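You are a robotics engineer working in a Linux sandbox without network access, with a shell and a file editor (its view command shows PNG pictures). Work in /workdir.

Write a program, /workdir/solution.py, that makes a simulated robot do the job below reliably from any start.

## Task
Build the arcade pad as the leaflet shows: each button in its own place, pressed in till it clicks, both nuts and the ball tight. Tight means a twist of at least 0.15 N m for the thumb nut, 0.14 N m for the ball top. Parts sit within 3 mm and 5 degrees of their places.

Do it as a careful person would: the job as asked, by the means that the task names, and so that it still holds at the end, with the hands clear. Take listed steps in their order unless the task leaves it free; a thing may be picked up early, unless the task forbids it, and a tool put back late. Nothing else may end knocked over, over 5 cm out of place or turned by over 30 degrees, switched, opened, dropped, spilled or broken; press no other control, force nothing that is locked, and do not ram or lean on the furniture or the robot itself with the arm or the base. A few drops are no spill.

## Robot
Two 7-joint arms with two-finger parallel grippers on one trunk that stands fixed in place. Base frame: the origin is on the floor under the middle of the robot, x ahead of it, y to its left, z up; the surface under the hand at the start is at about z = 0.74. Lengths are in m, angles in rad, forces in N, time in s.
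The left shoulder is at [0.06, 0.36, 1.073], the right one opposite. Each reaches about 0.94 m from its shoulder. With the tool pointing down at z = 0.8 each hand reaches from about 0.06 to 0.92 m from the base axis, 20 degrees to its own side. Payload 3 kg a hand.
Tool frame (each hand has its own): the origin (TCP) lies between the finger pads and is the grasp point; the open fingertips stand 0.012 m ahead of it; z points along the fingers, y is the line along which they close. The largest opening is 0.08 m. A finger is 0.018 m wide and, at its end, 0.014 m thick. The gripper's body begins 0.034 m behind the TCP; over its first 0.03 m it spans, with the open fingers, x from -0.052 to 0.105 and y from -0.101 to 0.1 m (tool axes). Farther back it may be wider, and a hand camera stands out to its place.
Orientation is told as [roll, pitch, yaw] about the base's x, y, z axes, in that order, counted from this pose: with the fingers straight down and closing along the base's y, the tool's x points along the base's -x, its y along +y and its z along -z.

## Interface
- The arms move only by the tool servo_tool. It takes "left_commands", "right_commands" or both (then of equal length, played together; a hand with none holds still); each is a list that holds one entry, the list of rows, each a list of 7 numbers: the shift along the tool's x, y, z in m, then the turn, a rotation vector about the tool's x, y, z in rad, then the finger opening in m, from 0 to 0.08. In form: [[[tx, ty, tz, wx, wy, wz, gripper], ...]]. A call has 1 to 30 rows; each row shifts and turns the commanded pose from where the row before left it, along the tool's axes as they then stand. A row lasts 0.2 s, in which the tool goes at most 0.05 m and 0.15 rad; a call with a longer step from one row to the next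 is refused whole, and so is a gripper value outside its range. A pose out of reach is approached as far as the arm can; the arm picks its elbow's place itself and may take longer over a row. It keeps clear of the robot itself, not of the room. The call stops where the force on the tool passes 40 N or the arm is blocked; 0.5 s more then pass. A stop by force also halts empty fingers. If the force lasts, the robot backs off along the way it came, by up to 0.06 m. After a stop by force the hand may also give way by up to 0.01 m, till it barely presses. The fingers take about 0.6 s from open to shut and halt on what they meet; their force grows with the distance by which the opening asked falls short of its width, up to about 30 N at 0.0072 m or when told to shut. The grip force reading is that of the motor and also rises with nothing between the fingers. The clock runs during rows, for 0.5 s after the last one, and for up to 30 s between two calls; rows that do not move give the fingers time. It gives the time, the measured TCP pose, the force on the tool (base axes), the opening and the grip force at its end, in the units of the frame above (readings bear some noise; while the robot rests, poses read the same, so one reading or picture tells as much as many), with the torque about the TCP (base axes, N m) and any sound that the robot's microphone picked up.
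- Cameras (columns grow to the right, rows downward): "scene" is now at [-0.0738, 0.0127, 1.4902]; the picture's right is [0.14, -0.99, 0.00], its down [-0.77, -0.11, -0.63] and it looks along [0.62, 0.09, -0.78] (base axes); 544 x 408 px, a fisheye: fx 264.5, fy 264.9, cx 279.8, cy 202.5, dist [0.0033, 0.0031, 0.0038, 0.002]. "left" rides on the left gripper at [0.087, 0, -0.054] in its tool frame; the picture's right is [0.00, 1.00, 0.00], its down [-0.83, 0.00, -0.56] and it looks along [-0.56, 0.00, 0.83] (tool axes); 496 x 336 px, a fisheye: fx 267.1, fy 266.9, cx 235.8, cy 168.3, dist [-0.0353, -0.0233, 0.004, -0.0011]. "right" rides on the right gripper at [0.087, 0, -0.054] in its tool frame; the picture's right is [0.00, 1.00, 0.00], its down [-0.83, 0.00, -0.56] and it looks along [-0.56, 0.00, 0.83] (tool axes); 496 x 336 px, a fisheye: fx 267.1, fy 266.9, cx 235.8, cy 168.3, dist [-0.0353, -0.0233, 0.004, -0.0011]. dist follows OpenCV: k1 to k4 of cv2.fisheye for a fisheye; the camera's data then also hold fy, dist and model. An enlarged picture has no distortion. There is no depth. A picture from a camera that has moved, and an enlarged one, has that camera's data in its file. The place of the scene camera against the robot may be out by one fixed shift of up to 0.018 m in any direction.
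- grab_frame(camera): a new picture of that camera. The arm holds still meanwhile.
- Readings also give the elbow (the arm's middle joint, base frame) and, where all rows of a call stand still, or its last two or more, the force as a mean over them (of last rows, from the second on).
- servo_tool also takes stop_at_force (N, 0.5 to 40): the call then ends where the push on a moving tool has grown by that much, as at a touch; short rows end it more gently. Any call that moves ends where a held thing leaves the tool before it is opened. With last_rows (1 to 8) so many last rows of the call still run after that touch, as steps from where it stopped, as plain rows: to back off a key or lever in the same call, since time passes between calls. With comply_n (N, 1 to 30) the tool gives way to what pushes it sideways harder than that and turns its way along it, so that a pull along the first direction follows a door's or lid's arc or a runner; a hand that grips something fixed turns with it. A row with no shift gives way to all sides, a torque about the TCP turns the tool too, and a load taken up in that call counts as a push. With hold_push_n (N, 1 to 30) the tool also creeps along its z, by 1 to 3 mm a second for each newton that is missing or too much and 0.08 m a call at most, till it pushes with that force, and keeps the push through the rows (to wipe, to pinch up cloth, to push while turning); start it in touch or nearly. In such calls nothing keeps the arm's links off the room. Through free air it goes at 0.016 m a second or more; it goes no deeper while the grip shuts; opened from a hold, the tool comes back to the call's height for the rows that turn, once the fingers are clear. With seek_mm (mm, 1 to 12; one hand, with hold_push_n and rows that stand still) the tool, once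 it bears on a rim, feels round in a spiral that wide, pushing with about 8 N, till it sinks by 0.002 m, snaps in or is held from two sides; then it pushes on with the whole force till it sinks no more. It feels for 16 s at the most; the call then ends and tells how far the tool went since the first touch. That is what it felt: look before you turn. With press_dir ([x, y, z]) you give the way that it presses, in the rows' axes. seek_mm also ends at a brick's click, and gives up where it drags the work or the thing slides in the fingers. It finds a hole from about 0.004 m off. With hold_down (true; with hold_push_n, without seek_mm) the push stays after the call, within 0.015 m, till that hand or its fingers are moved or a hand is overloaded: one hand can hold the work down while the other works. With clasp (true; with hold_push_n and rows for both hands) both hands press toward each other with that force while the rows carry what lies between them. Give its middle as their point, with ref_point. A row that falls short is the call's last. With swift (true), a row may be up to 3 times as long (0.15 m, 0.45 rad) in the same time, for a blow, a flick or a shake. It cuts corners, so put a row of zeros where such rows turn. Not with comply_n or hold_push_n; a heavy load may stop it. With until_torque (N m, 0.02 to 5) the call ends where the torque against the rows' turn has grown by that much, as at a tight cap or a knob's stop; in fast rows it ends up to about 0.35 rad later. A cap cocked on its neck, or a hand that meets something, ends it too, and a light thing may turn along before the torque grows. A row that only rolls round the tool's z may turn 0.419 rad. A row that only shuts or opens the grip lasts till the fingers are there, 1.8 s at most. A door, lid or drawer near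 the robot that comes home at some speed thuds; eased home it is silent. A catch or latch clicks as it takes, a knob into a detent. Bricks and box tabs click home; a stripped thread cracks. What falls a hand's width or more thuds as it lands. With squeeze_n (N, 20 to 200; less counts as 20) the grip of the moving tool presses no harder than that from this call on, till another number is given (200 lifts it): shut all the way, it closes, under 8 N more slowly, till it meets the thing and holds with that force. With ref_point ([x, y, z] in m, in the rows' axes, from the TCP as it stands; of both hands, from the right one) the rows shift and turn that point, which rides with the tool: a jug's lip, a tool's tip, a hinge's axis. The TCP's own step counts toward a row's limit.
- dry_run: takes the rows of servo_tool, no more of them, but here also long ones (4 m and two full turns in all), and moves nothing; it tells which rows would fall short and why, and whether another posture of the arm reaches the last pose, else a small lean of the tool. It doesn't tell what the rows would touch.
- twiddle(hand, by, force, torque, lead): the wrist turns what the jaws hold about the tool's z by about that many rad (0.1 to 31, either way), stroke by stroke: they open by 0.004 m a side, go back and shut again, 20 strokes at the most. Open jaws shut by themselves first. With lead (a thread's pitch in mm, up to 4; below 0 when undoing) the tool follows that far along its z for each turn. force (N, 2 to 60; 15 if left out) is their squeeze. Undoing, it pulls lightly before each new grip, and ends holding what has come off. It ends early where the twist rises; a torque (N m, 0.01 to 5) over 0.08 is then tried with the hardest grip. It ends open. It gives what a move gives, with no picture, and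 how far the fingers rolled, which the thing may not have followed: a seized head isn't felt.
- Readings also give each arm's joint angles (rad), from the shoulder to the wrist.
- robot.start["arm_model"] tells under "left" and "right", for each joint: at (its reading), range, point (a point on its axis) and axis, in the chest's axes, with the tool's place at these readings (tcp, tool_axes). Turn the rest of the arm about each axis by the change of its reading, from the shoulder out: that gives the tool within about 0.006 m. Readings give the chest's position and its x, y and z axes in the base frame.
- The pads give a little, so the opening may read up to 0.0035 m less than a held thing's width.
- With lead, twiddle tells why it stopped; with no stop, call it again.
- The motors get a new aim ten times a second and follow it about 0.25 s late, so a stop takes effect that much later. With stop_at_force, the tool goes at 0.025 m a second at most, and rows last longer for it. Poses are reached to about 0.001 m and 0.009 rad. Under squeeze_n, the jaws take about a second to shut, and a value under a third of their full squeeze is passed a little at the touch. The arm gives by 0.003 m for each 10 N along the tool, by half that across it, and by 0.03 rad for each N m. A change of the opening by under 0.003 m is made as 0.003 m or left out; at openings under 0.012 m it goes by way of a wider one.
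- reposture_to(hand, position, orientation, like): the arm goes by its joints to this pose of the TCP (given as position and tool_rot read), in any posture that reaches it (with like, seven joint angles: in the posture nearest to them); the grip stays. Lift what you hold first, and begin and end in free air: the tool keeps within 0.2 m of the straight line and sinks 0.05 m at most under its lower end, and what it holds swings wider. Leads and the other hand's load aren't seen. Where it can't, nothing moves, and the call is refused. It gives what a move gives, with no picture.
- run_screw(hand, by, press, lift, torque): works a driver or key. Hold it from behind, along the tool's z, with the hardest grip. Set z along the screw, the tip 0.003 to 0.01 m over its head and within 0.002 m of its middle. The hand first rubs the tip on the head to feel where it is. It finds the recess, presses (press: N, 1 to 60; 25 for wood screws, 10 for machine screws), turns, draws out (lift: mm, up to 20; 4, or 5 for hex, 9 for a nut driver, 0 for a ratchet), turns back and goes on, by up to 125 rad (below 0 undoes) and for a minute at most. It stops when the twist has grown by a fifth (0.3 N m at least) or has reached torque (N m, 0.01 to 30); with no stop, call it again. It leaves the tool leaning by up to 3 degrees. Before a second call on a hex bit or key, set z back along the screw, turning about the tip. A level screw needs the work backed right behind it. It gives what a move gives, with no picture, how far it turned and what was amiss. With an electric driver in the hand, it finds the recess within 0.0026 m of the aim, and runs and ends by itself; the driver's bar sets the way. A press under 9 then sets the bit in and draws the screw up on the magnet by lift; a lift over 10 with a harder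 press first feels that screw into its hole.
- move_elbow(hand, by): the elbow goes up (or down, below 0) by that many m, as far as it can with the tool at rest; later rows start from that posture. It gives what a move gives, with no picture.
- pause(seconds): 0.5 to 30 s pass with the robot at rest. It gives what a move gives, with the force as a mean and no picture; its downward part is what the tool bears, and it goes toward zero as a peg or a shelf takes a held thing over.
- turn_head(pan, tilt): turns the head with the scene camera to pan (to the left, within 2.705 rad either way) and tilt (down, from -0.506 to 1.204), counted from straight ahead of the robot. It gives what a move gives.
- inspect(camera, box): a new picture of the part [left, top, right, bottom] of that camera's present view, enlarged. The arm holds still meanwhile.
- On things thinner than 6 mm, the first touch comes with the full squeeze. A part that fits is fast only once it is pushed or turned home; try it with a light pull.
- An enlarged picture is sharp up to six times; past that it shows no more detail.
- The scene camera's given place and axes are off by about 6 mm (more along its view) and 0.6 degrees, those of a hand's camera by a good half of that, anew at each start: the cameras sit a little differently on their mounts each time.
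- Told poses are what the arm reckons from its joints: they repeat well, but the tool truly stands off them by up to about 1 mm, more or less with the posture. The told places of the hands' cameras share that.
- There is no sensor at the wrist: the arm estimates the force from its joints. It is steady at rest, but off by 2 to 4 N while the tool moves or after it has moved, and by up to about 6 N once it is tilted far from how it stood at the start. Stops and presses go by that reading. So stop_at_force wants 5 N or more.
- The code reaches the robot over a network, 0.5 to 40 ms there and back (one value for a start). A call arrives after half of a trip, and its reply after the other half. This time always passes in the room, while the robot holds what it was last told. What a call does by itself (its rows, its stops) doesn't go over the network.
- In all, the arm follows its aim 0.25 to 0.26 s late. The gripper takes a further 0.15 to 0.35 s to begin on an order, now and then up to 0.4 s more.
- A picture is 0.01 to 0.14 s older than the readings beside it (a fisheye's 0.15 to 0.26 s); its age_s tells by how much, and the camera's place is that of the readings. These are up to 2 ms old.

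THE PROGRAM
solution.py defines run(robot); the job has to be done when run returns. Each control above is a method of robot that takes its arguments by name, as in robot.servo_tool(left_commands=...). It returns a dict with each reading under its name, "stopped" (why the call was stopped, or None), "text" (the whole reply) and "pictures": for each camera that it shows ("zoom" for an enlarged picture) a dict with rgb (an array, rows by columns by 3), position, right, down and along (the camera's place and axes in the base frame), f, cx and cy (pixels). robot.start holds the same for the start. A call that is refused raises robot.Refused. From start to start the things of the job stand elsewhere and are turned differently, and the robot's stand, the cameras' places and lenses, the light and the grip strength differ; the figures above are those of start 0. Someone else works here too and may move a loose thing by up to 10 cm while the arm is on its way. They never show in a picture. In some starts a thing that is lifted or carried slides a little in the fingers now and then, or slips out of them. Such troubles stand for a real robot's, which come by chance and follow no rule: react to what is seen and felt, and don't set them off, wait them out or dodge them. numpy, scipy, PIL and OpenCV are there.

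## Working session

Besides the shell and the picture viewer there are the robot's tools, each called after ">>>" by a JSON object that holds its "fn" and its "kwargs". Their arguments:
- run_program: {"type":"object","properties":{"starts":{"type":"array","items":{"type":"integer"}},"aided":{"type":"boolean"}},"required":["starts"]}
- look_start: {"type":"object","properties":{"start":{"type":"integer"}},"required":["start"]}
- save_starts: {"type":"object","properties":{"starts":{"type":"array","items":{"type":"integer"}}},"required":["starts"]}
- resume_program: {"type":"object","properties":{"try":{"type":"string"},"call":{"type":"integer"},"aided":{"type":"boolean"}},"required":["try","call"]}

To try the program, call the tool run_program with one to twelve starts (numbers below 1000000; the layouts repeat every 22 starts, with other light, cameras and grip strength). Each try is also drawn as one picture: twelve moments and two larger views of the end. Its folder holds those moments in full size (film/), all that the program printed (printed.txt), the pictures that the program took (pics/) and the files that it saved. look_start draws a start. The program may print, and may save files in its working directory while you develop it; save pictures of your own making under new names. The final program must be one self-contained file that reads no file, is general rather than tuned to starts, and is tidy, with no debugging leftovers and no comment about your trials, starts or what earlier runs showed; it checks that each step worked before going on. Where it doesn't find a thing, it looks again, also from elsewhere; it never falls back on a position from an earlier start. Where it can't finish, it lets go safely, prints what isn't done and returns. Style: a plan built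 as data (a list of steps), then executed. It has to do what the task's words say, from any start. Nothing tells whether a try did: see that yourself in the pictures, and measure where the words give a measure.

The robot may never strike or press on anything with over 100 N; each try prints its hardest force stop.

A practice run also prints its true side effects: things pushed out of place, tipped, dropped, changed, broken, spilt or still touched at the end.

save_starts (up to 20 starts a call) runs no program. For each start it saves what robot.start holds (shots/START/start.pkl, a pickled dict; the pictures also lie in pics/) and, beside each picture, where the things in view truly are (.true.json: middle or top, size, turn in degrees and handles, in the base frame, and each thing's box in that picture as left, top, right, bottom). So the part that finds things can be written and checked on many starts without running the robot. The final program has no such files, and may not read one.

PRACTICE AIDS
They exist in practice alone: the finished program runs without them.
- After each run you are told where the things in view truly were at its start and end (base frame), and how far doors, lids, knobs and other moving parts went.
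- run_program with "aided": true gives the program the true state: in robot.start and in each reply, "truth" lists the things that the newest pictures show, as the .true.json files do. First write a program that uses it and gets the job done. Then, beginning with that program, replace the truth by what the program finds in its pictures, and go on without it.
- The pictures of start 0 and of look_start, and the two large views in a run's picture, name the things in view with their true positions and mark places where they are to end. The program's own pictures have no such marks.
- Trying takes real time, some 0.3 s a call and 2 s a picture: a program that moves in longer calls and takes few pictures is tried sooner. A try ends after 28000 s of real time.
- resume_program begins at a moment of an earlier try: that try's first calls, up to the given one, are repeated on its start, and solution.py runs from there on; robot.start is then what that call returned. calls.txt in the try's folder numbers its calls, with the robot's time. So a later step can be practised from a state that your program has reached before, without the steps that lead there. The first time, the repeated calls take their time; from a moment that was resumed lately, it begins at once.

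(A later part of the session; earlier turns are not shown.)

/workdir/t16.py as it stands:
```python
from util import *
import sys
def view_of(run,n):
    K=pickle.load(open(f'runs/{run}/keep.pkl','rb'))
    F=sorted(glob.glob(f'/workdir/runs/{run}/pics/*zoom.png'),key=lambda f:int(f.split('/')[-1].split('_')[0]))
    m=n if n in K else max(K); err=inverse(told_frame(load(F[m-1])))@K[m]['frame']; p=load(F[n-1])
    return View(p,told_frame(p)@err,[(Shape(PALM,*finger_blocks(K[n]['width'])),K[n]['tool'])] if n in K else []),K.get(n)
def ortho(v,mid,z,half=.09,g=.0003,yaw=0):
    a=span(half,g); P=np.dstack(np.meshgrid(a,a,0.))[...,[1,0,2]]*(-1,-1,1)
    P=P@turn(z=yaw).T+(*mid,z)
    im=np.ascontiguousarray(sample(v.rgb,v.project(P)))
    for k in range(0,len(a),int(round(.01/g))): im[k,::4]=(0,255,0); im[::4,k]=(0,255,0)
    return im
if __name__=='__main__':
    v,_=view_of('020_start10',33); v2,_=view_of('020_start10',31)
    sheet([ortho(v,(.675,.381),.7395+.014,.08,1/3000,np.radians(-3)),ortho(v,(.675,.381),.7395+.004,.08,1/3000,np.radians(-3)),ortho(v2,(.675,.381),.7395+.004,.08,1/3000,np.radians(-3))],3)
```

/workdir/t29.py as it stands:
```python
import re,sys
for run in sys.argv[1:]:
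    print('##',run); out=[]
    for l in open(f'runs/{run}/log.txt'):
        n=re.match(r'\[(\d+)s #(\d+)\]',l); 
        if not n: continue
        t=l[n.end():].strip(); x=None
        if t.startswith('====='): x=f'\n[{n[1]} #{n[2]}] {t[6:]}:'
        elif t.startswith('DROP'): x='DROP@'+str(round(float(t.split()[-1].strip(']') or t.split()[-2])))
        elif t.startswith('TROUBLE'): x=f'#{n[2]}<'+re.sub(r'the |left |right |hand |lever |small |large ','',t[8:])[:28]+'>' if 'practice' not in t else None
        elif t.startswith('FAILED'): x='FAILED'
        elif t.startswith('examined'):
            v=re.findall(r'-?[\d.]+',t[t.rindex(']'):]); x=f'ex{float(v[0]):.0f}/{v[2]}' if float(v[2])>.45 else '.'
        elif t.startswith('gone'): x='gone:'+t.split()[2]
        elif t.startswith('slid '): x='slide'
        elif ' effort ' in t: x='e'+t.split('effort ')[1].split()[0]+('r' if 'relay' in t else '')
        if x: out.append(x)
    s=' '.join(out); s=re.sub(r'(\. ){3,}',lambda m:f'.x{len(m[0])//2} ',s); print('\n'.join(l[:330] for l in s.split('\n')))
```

```bash
cd /workdir && python3 t29.py 029 2>&1 | cut -c1-260 | head -120
```

```text
## 029
Traceback (most recent call last):
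  File "/workdir/t29.py", line 4, in <module>
    for l in open(f'runs/{run}/log.txt'):
             ~~~~^^^^^^^^^^^^^^^^^^^^^^^
FileNotFoundError: [Errno 2] No such file or directory: 'runs/029/log.txt'
```

```bash
cd /workdir && python3 t29.py 029_start0 029_start2 029_start3 029_start5 029_start7 029_start10 2>&1 | cut -c1-260; cat util.py pics.py t24.py
```

```text
## 029_start0

[106 #20] lever unit: e0.11 DROP@877 ex0/0.9 e0.11 
[226 #33] lever plate: e3.43 DROP@808 
[260 #40] thumb nut: e1.12 DROP@818 ex89/0.75 e1.23 
[516 #57] small orange button: e0.69 DROP@840 ex0/0.9 e0.52 
[645 #74] large yellow button: e0.48 DROP@786 ex83/0.83 e0.63 
[759 #91] shaft sleeve: e2.38 DROP@830 ex0/0.98 e2.36 
[865 #104] dust washer: e2.87 DROP@874 ex0/0.89 e6.83 
[969 #117] ball top: e0.75 DROP@878 ex155/0.9 e9.26r ex156/0.96 e9.1r ex151/0.96 e8.87r ex98/0.95 e5.14r ex0/0.96 e0.64
## 029_start2

[98 #20] lever unit: e0.12 DROP@865 
[151 #25] lever plate: e2.99 DROP@882 
[183 #30] thumb nut: e1.25 DROP@846 
[497 #45] small orange button: e0.62 DROP@816 ex83/0.82 e1.95r ex0/0.91 e0.62 
[708 #65] large yellow button: e0.49 DROP@843 ex33/0.84 e1.59 
[838 #82] shaft sleeve: e1.2 DROP@829 ex0/0.98 e1.21 
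[950 #95] dust washer: e2.92 DROP@827 . #222<dust washer is not to be see> #348<dust washer is not to be see> #474<dust washer is not to be see> #600<dust washer is not to be see> #726<dust washer is not to be see> FAILED 
[5308 #726] ball top: e0.72 DROP@787 ex0/0.89 e0.7
## 029_start3

[97 #20] lever unit: e0.1 DROP@823 ex0/0.87 e0.1 
[212 #33] lever plate: slide ex0/0.92 e4.19 DROP@805 ex0/0.94 e4.33 
[356 #49] thumb nut: e1.21 DROP@846 gone:top ex90/0.84 e1.35 
[677 #68] small orange button: e1.88 #69<orange button is not between> ex0/0.9 ex0/0.91 e6.54r DROP@841 ex82/0.81 e1.98r ex0/0.95 e1.37 
[995 #99] large yellow button: e0.8 DROP@790 ex83/0.85 e4.89r e0.48 
[1170 #118] shaft sleeve: e1.76 DROP@818 . . ex90/0.95 slide ex90/0.92 slide . . ex90/0.94 slide ex54/0.46 .x14 #213<shaft sleeve is not to be se> . . ex90/0.94 e15.58r ex90/0.96 e5.67r ex0/0.96 e1.2 
[2242 #241] dust washer: e3.01 DROP@850 . #368<dust washer is not to be see> . . #494<dust washer is not to be see> . #611<dust washer is not to be see> #734<dust washer is not to be see> #857<dust washer is not to be see> FAILED 
[6489 #857] ball top: e0.68 DROP@807 ex0/0.92 e0.68
## 029_start5

[98 #20] lever unit: e0.13 DROP@835 ex0/0.9 e0.13 
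[215 #33] lever plate: e3.04 DROP@808 
[248 #40] thumb nut: e1.2 DROP@846 ex89/0.82 e1.2 #47<stopped in row 5 (hand): hel> ex180/0.79 e9.47r ex0/0.85 e1.44 
[661 #68] small orange button: e2.9r DROP@802 ex0/0.89 e3.08r e0.51 
[807 #85] large yellow button: e0.54 DROP@826 ex84/0.82 e0.56 
[914 #100] shaft sleeve: e1.23 DROP@829 . ex90/0.96 e9.63r #110<fell short> #110<fell short> #110<fell short> #110<fell short> #110<fell short> FAILED 
[1081 #110] dust washer: e2.82 DROP@869
## 029_start7

[98 #20] lever unit: e0.12 DROP@837 ex0/0.91 e0.12 
[217 #33] lever plate: e2.76 DROP@783 ex0/0.97 e3.1 
[315 #46] thumb nut: e1.19 DROP@808 ex143/0.54 . . ex90/0.81 e1.21 
[698 #78] small orange button: e0.69 #79<orange button has been moved> ex0/0.86 e0.48 DROP@842 gone:sleeve ex83/0.82 e1.71r ex0/0.88 e0.48 
[954 #104] large yellow button: e0.56 DROP@792 ex84/0.8 .x3 e3.39r e0.51 
[1475 #175] shaft sleeve: .x4 #229<shaft sleeve is not to be se> .x10 #349<shaft sleeve is not to be se> .x8 #460<shaft sleeve is not to be se> .x6 #577<shaft sleeve is not to be se> .x8 #685<shaft sleeve is not to be se> .x8 #793<shaft sleeve is not to be se>
[5840 #793] dust washer: e2.84 DROP@873 
[5878 #798] ball top: e0.86 DROP@778 . ex0/0.53 . ex10/0.46 .x3 ex5/0.53 . ex0/0.46 ex0/0.89 e0.87
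## 029_start10

[95 #20] lever unit: e0.11 DROP@865 
[147 #25] lever plate: slide ex0/0.97 e5.3 DROP@885 .x29 #155<plate is not to be seen> .x30 #281<plate is not to be seen> .x30 #407<plate is not to be seen> .x30 #533<plate is not to be seen> .x30 #659<plate is not to be seen> FAILED 
[5414 #659] thumb nut: e0.94 DROP@848 .x14 ex4/0.79 e0.9 
[6189 #739] small orange button: e0.58 DROP@817 .x15 ex83/0.75 slide ex131/0.75 slide . ex84/0.75 e10.07r #825<fell short> #825<fell short> #825<fell short> #825<fell short> #825<fell short> FAILED 
[7087 #825] large yellow button: e0.59 DROP@828
import json,glob,pickle,os
from lib import *
np.set_printoptions(suppress=True,linewidth=170,precision=3)
def load(f):
    d=json.load(open(f[:-4]+'.json')); d={k:(np.array(v) if isinstance(v,list) else v) for k,v in d.items()}; d['rgb']=cv2.imread(f)[...,::-1].copy(); return d
def draw(v,items,k=1.):
    im=cv2.resize(np.ascontiguousarray(v.rgb),None,fx=k,fy=k)
    for (sh,F),col in zip(items,[(0,255,0),(255,0,255),(255,255,0)]*9):
        for u in v.trace(v.edges(sh,F),F)[0]: cv2.circle(im,(int((u[0]+.5)*k*16-8),int((u[1]+.5)*k*16-8)),12,col,-1,cv2.LINE_AA,4)
    return np.ascontiguousarray(im[::-1,::-1])
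def sheet(ims,cols,out='m.png'):
    ims=list(ims); ims+=[ims[0]*0]*(-len(ims)%cols)
    cv2.imwrite(out,np.vstack([np.hstack(ims[i:i+cols]) for i in range(0,len(ims),cols)])[...,::-1])
CASES={0:(.665,.07),1:(.665,.02),2:(.715,.02),3:(.715,.12),4:(.715,.17),5:(.665,.02),6:(.665,.02),7:(.665,-.03),8:(.665,.12),9:(.665,.12),10:(.665,.17)}
T=pickle.load(open('/workdir/truth.pkl','rb'))
def kind_of(n):
    for k,v in (('large',LARGE_BUTTON),('small',SMALL_BUTTON),('lever unit',LEVER),('plate',PLATE),('nut',NUT),('sleeve',SLEEVE),('washer',WASHER),('ball',BALL)):
        if k in n: return v
def survey(i):
    A=pickle.load(open(f'/workdir/runs/008_start{i}/data.pkl','rb'))
    return [View(d['pic'],d['frame'],[(Shape(PALM,*finger_blocks(.08)),d['tool'])]) for d in A['data']],A['C']['right']
def true_frame(t): return upright(*t['centre'][:2],t['foot_top_z'][0],np.radians(t['yaw']+(90 if 'plate' in t['name'] else 0)))
import sys,glob,cv2,numpy as np
run=sys.argv[1]; F=sorted(glob.glob(f'/workdir/runs/{run}/pics/*zoom.png'),key=lambda f:int(f.split('/')[-1].split('_')[0]))
ims=[cv2.resize(cv2.imread(F[int(n)-1]),(400,400))[::-1,::-1] for n in sys.argv[2:]]; c=min(4,len(ims)); ims+=[ims[0]*0]*(-len(ims)%c)
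cv2.imwrite('/workdir/m.png',np.vstack([np.hstack(ims[i:i+c]) for i in range(0,len(ims),c)]))
from t16 import *
import lib
def dr(run,n):
    v,K=view_of(run,n); im=np.ascontiguousarray(v.rgb.copy()); name,f,scr=K['items'][-1]
    g=lambda n: getattr(getattr(lib,n),'shape',getattr(lib,n))
    rows=v.edges(g(name),f,[(g(a),b) for a,b in scr])
    for p in v.project(carry(f,rows[:,:3])): cv2.circle(im,(int(p[0]),int(p[1])),1,(0,255,0),-1)
    return im
if __name__=='__main__':
    a=sys.argv[1:]; sheet([dr(r.split(':')[0],int(r.split(':')[1])) for r in a],3)
```

```bash
cd /workdir && grep -a -n "dust washer" runs/029_start2/log.txt | head -5; sed -n '/===== dust washer/,$p' runs/029_start2/log.txt | head -24 | cut -c1-220; ls runs/029_start2/ | head -40; cat t26.py t27.py t28.py | head -60
```

```text
127:[950s #95] ===== dust washer
128:[950s #95] dust washer left effort 2.92 lean 0.0 from [0.73 0.36] 
131:[967s #96] DROP dust washer [724.5 362.1 827.4]
133:[986s #98]    traces dust washer [[486.0, 373.0, 739.0], [465.0, 367.0, 739.0], [486.0, 340.0, 739.0], [465.0, 399.0, 739.0], [465.0, 333.0, 739.0], [486.0, 228.0, 739.0], [466.0, 214.0, 739.0], [486.0, 403.0, 739.0], [466.0, 183.0, 739.0], [486.0, 199.0, 739.0], [445.0, 199.0, 739.0], [484.0, 300.0, 739.0], [444.0, 322.0, 739.0], [420.0, 310.0, 739.0], [465.0, 291.0, 739.0], [481.0, 270.0, 739.0], [463.0, 261.0, 739.0]] [0.72 0.36 0.83]
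134:[1067s #111]    traces dust washer [[403.0, 270.0, 739.0], [396.0, 48.0, 739.0], [427.0, 325.0, 739.0], [462.0, 18.0, 739.0], [441.0, -6.0, 739.0], [463.0, 66.0, 739.0], [421.0, 300.0, 739.0], [423.0, -182.0, 739.0], [438.0, 100.0, 739.0], [438.0, 64.0, 739.0], [433.0, 45.0, 739.0]] [0.72 0.36 0.83]
[950s #95] ===== dust washer
[950s #95] dust washer left effort 2.92 lean 0.0 from [0.73 0.36] 
[956s #96]    pick [ 0.14 -0.03  0.29  0.   -0.   -0.  ] 0.89
[965s #96]    grip 37.1 [-0.    0.33  0.19  2.98  5.01  0.98]
[967s #96] DROP dust washer [724.5 362.1 827.4]
[970s #96] TROUBLE the left hand let go for practice
[986s #98]    traces dust washer [[486.0, 373.0, 739.0], [465.0, 367.0, 739.0], [486.0, 340.0, 739.0], [465.0, 399.0, 739.0], [465.0, 333.0, 739.0], [486.0, 228.0, 739.0], [466.0, 214.0, 739.0], [486.0, 403.0, 739.0], [4
[1067s #111]    traces dust washer [[403.0, 270.0, 739.0], [396.0, 48.0, 739.0], [427.0, 325.0, 739.0], [462.0, 18.0, 739.0], [441.0, -6.0, 739.0], [463.0, 66.0, 739.0], [421.0, 300.0, 739.0], [423.0, -182.0, 739.0], [43
[1141s #120]    short right [ 0.51 -1.36 -2.9  -0.09  0.49  2.23] [0.325, 0.927, 0.185, 0.974, -0.169, 1.215, 0.316] []
[1155s #124]    traces dust washer [[394.0, -3.0, 739.0], [462.0, -263.0, 739.0], [463.0, -485.0, 739.0], [460.0, -41.0, 739.0], [432.0, -290.0, 739.0], [465.0, 1.0, 739.0], [436.0, -63.0, 739.0], [429.0, 4.0, 739.0], [4
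[1246s #137]    traces dust washer [[462.0, 429.0, 739.0], [462.0, 463.0, 739.0], [393.0, 139.0, 739.0], [325.0, 154.0, 739.0], [465.0, 409.0, 739.0], [352.0, 214.0, 739.0], [358.0, 100.0, 739.0], [465.0, 481.0, 739.0], 
[1319s #146]    elbow [ 0.33 -0.36  1.26] [ 0.31 -0.32  1.28] -0.02
[1335s #150]    traces dust washer [[333.0, -126.0, 739.0], [387.0, -149.0, 739.0], [355.0, -66.0, 739.0], [354.0, -140.0, 739.0], [364.0, -173.0, 739.0], [354.0, -416.0, 739.0], [649.0, -158.0, 739.0]] [0.72 0.36 0.83]
[1409s #159]    elbow [0.31 0.44 1.27] [0.31 0.39 1.28] 0.03
[1416s #161]    traces dust washer [[463.0, 364.0, 739.0], [483.0, 369.0, 739.0], [463.0, 331.0, 739.0], [465.0, 213.0, 739.0], [486.0, 228.0, 739.0], [486.0, 339.0, 739.0], [484.0, 403.0, 739.0], [486.0, 202.0, 739.0], 
[1497s #174]    traces dust washer [[393.0, 262.0, 739.0], [462.0, 19.0, 739.0], [406.0, 49.0, 739.0], [426.0, 327.0, 739.0], [427.0, 64.0, 739.0], [462.0, 69.0, 739.0], [433.0, 102.0, 739.0], [432.0, -14.0, 739.0], [432
[1502s #174]    short left [ 1.27 -1.44 -2.46 -1.3  -5.68  1.78] [0.044, -0.236, 0.288, 2.88, 0.227, 0.588, 0.436] []
[1570s #183]    short right [-2.99  1.74 -0.9   1.53  2.81  7.3 ] [0.199, 0.974, 0.426, 0.948, -0.38, 1.246, 0.389] []
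[1584s #187]    traces dust washer [[462.0, -39.0, 739.0], [460.0, -263.0, 739.0], [433.0, -290.0, 739.0], [394.0, -5.0, 739.0], [465.0, -494.0, 739.0], [465.0, -221.0, 739.0], [430.0, -224.0, 739.0], [465.0, 3.0, 739.0]
[1597s #188]    elbow [ 0.26 -0.28  1.32] [ 0.21 -0.23  1.33] -0.03
[1646s #196]    examined dust washer [ 433.16 -289.75  739.38] [ 455.48 -315.32  759.08] 25.77 131.06 0.2
[1676s #200]    traces dust washer [[462.0, 427.0, 739.0], [460.0, 445.0, 739.0], [462.0, 463.0, 739.0], [387.0, 130.0, 739.0], [465.0, 402.0, 739.0], [325.0, 153.0, 739.0], [358.0, 213.0, 739.0], [357.0, 100.0, 739.0], 
[1761s #212]    short right [ 1.49 -0.57 -2.56 -7.08  1.69 -5.39] [0.103, 0.92, 0.227, 0.979, -0.185, 1.246, 0.253] []
[1763s #213]    traces dust washer [[333.0, -126.0, 739.0], [385.0, -149.0, 739.0], [363.0, -174.0, 739.0], [360.0, -69.0, 739.0], [393.0, -377.0, 739.0], [352.0, -416.0, 739.0], [648.0, -158.0, 739.0]] [0.72 0.36 0.83]
calls.txt
film
film.png
keep.pkl
log.txt
pics
printed.txt
solution.py
state_00098.pkl
state_00140.pkl
state_00150.pkl
state_00173.pkl
state_00182.pkl
state_00207.pkl
state_00496.pkl
state_00524.pkl
state_00707.pkl
state_00731.pkl
state_00838.pkl
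state_00865.pkl
state_00950.pkl
state_00970.pkl
state_01822.pkl
state_02687.pkl
state_03556.pkl
state_04433.pkl
state_05307.pkl
state_05330.pkl
state_05995.pkl
from t16 import *
import lib,time,resource,re
lib.log=lambda *a:0
def scene(run):
    S=pickle.load(open(sorted(glob.glob(f'runs/{run}/state_*.pkl'))[0],'rb'))
    L=open(f'runs/{run}/log.txt').read(); a,b=[int(x) for x in re.findall(r'#(\d+)\] calibrated',L)]
    V=[view_of(run,k)[0] for k in (*range(a+1,a+5),*range(b+1,b+5))]
    B=Bench([Part(s.name,s.kind,s.colour) for s in PLAN],S['case']); B.furniture={LEAFLET:S['furniture']['LEAFLET']}
    return B,V
if __name__=='__main__':
    B,V=scene('028_start31')
    for kind,col,xy in ((NUT,'brass',(.472,.516)),(NUT,'brass',(.69,.561)),(SMALL_BUTTON,'white',(.472,.516)),(SMALL_BUTTON,'white',(.553,-.147))):
        f=upright(*xy,B.table); near=[v for v in V if v.sees(raised(f,kind.outline[0,2])[None,:3,3],B.fixtures)[0]]
        f=settle(near,kind,f,B.fixtures); print(col,xy,f[:3,3].round(4),round(likeness(near,kind,None,f,B.fixtures),2),[v.colour(carry(f,kind.painted[:,:3])).round(2) for v in near])
    for kind,col in ((NUT,['brass']),(SMALL_BUTTON,['white','orange'])): print([h[:2,3].round(2).tolist() for h in B.hints(V,kind,col,[B.table],.25)][:20])
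    t=time.time(); B.identify(V); print(time.time()-t,resource.getrusage(0).ru_maxrss/1000)
    for p in B.parts[2:7]: print(p.name,p.frame is not None and p.frame[:2,3].round(3))
    sheet([v.rgb for v in V[4:8]],2)
from t26 import *
B,V=scene('028_start31'); ims=[]
for xy in ((.472,.516),(.553,-.147)):
  for v in V:
    p=np.array([*xy,.755])
    if v.sees(p[None])[0]:
        c=v.project(p).astype(int); im=np.pad(v.rgb,((40,40),(40,40),(0,0)))[c[1]:c[1]+80,c[0]:c[0]+80]; ims.append(cv2.resize(im,(300,300),interpolation=cv2.INTER_CUBIC)); print(xy,c,v.size,round(v.pixel_size(p)*1000,2))
cv2.imwrite('m.png',np.hstack(ims)[...,::-1])
from t26 import *
B,V=scene('028_start31'); v,_=view_of('028_start31',20); t=time.time(); old=B.furniture[LEAFLET]; B.note_leaflet(v); print(time.time()-t,resource.getrusage(0).ru_maxrss/1000,difference(old,B.furniture[LEAFLET]).round(4))
```

```bash
cd /workdir && python3 pics.py 029_start2 96 97 98 99
```

```text
(no output)
```

View /workdir/m.png

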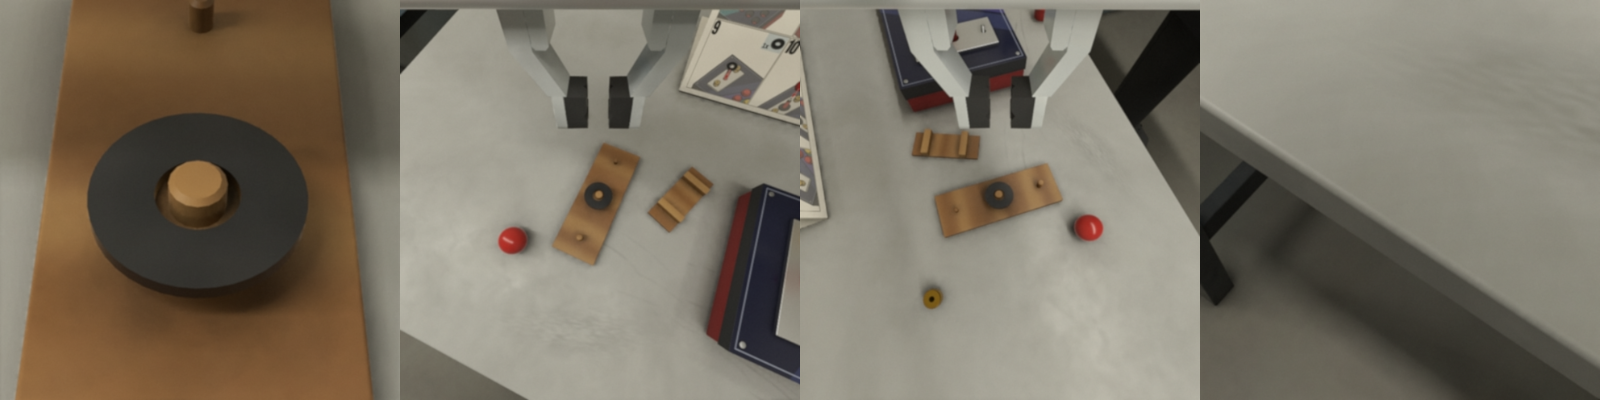

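```bash
cd /workdir && sed -n '/===== shaft sleeve/,/===== dust/p' runs/029_start5/log.txt | cut -c1-250 | tail -22; echo; grep -a -A16 "effort 10.07" runs/029_start10/log.txt | cut -c1-250; grep -n "^ *[0-9]" runs/029_start5/calls.txt | sed -n '1,3p' | cut -c1-300; wc -l runs/029_start5/calls.txt
```

```text
[1016s #109]    elbow [0.24 0.23 1.31] [0.25 0.33 1.34] -0.02
[1018s #110]    pick [-0.39  0.34  0.25 -0.   -0.   -0.23] 0.95
[1027s #110]    grip 12.6 [-0.3  -0.72  0.49  1.73 -3.73 -1.46]
[1040s #110]    short left [   1.09   -5.81   -0.97   -0.16  -45.97 -182.99] [0.087, 0.415, 0.148, 2.386, -2.855, 0.73, -0.173] ['left hand out of reach, approached as far as the arm can: row 17 (row 17: joint 5 at its end (1 is at the shoulder); sho
[1040s #110] TROUBLE the left hand fell short
[1046s #110]    short left [ -39.1     4.04  -51.77  -12.69  -36.97 -130.02] [-1.075, 0.764, 1.154, 2.522, -2.859, 0.85, -0.869] ['left hand out of reach, approached as far as the arm can: row 4 (row 4: joint 5 at its end (1 is at the shoulder); shor
[1046s #110] TROUBLE the left hand fell short
[1051s #110]    elbow [0.2  0.52 1.32] [0.18 0.38 1.37] 0.04
[1053s #110]    short left [ -41.58    3.61  -79.77   -5.84  -30.01 -100.1 ] [-1.25, 0.799, 1.295, 2.592, -2.855, 0.815, -0.962] ['left hand out of reach, approached as far as the arm can: row 4 (row 4: joint 5 at its end (1 is at the shoulder); shor
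[1053s #110] TROUBLE the left hand fell short
[1058s #110]    elbow [0.17 0.55 1.31] [0.16 0.43 1.38] 0.09
[1059s #110]    short left [-42.44  15.67 -97.77  -4.91 -21.02 -50.39] [-1.4, 0.845, 1.395, 2.665, -2.852, 0.803, -1.044] ['left hand out of reach, approached as far as the arm can: row 4 (row 4: joint 5 at its end (1 is at the shoulder); short by 0.
[1059s #110] TROUBLE the left hand fell short
[1064s #110]    elbow [0.14 0.58 1.3 ] [0.13 0.43 1.39] 0.08
[1066s #110]    short left [  -2.4    -0.16 -102.67   -4.51  -11.88  -41.13] [-1.499, 1.211, 1.363, 2.688, -2.861, 0.873, -1.426] ['left hand out of reach, approached as far as the arm can: row 4 (row 4: joint 5 at its end (1 is at the shoulder); sho
[1066s #110] TROUBLE the left hand fell short
[1066s #110] FAILED the left hand fell short
[1067s #110]    elbow [0.16 0.65 1.17] [0.17 0.63 1.21] 0.29
[1068s #110]    short left [ -61.18    8.31 -101.47   -2.73  -12.27  -52.52] [-1.471, 1.084, 1.379, 2.683, -2.866, 0.838, -1.292] ['left hand out of reach, approached as far as the arm can: row 3 (row 3: joint 5 at its end (1 is at the shoulder); sho
[1069s #110]    elbow [0.17 0.64 1.21] [0.17 0.63 1.21] 0.29
[1079s #110]    elbow [-0.01  0.65  1.21] [0.   0.43 1.39] 0.09
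[1081s #110] ===== dust washer

[7011s #824] small orange button right effort 10.07 lean 1.3 from [ 0.58 -0.06] relay
[7028s #824]    elbow [ 0.32 -0.31  1.26] [ 0.31 -0.29  1.27] -0.06
[7030s #825]    pick [-0.25 -0.11 -0.14  0.    0.   -0.35] 0.81
[7038s #825]    grip 26.0 [-0.65  0.17  0.03 -4.95 -3.36 -2.6 ]
[7045s #825]    short right [   2.58  -14.33   -2.07   28.28 -106.69   27.13] [-0.88, 1.018, 1.038, 2.241, -2.85, 0.723, -1.093] ['right hand out of reach, approached as far as the arm can: row 13 (row 13: joint 5 at its end (1 is at the shoulder); s
[7045s #825] TROUBLE the right hand fell short
[7050s #825]    elbow [ 0.28 -0.53  1.25] [ 0.27 -0.41  1.32] -0.1
[7051s #825]    short right [ -4.49  -2.46 -38.27  18.58 -65.79  27.1 ] [-0.995, 1.035, 1.145, 2.295, -2.847, 0.724, -1.171] ['right hand out of reach, approached as far as the arm can: row 3 (row 3: joint 5 at its end (1 is at the shoulder); short b
[7051s #825] TROUBLE the right hand fell short
[7056s #825]    elbow [ 0.26 -0.56  1.25] [ 0.25 -0.44  1.33] -0.12
[7058s #825]    short right [ -1.79  -0.96 -53.37   6.07 -34.98  15.17] [-1.157, 1.318, 1.246, 2.342, -2.862, 0.801, -1.471] ['right hand out of reach, approached as far as the arm can: row 4 (row 4: joint 5 at its end (1 is at the shoulder); short b
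[7058s #825] TROUBLE the right hand fell short
[7063s #825]    elbow [ 0.24 -0.62  1.16] [ 0.24 -0.46  1.33] -0.14
[7065s #825]    short right [ -2.29  -0.66 -64.77   6.67 -20.31   4.14] [-1.187, 1.353, 1.272, 2.353, -2.857, 0.798, -1.527] ['right hand out of reach, approached as far as the arm can: row 4 (row 4: joint 5 at its end (1 is at the shoulder); short b
[7065s #825] TROUBLE the right hand fell short
[7070s #825]    elbow [ 0.24 -0.62  1.16] [ 0.23 -0.47  1.33] -0.15
[7072s #825]    short right [ -1.59  -0.36 -69.87   7.02 -12.94   3.59] [-1.21, 1.398, 1.286, 2.365, -2.857, 0.813, -1.576] ['right hand out of reach, approached as far as the arm can: row 4 (row 4: joint 5 at its end (1 is at the shoulder); short by
1:1 3.1 s servo_tool
2:2 6.0 s servo_tool
3:3 7.4 s servo_tool
458 runs/029_start5/calls.txt
```

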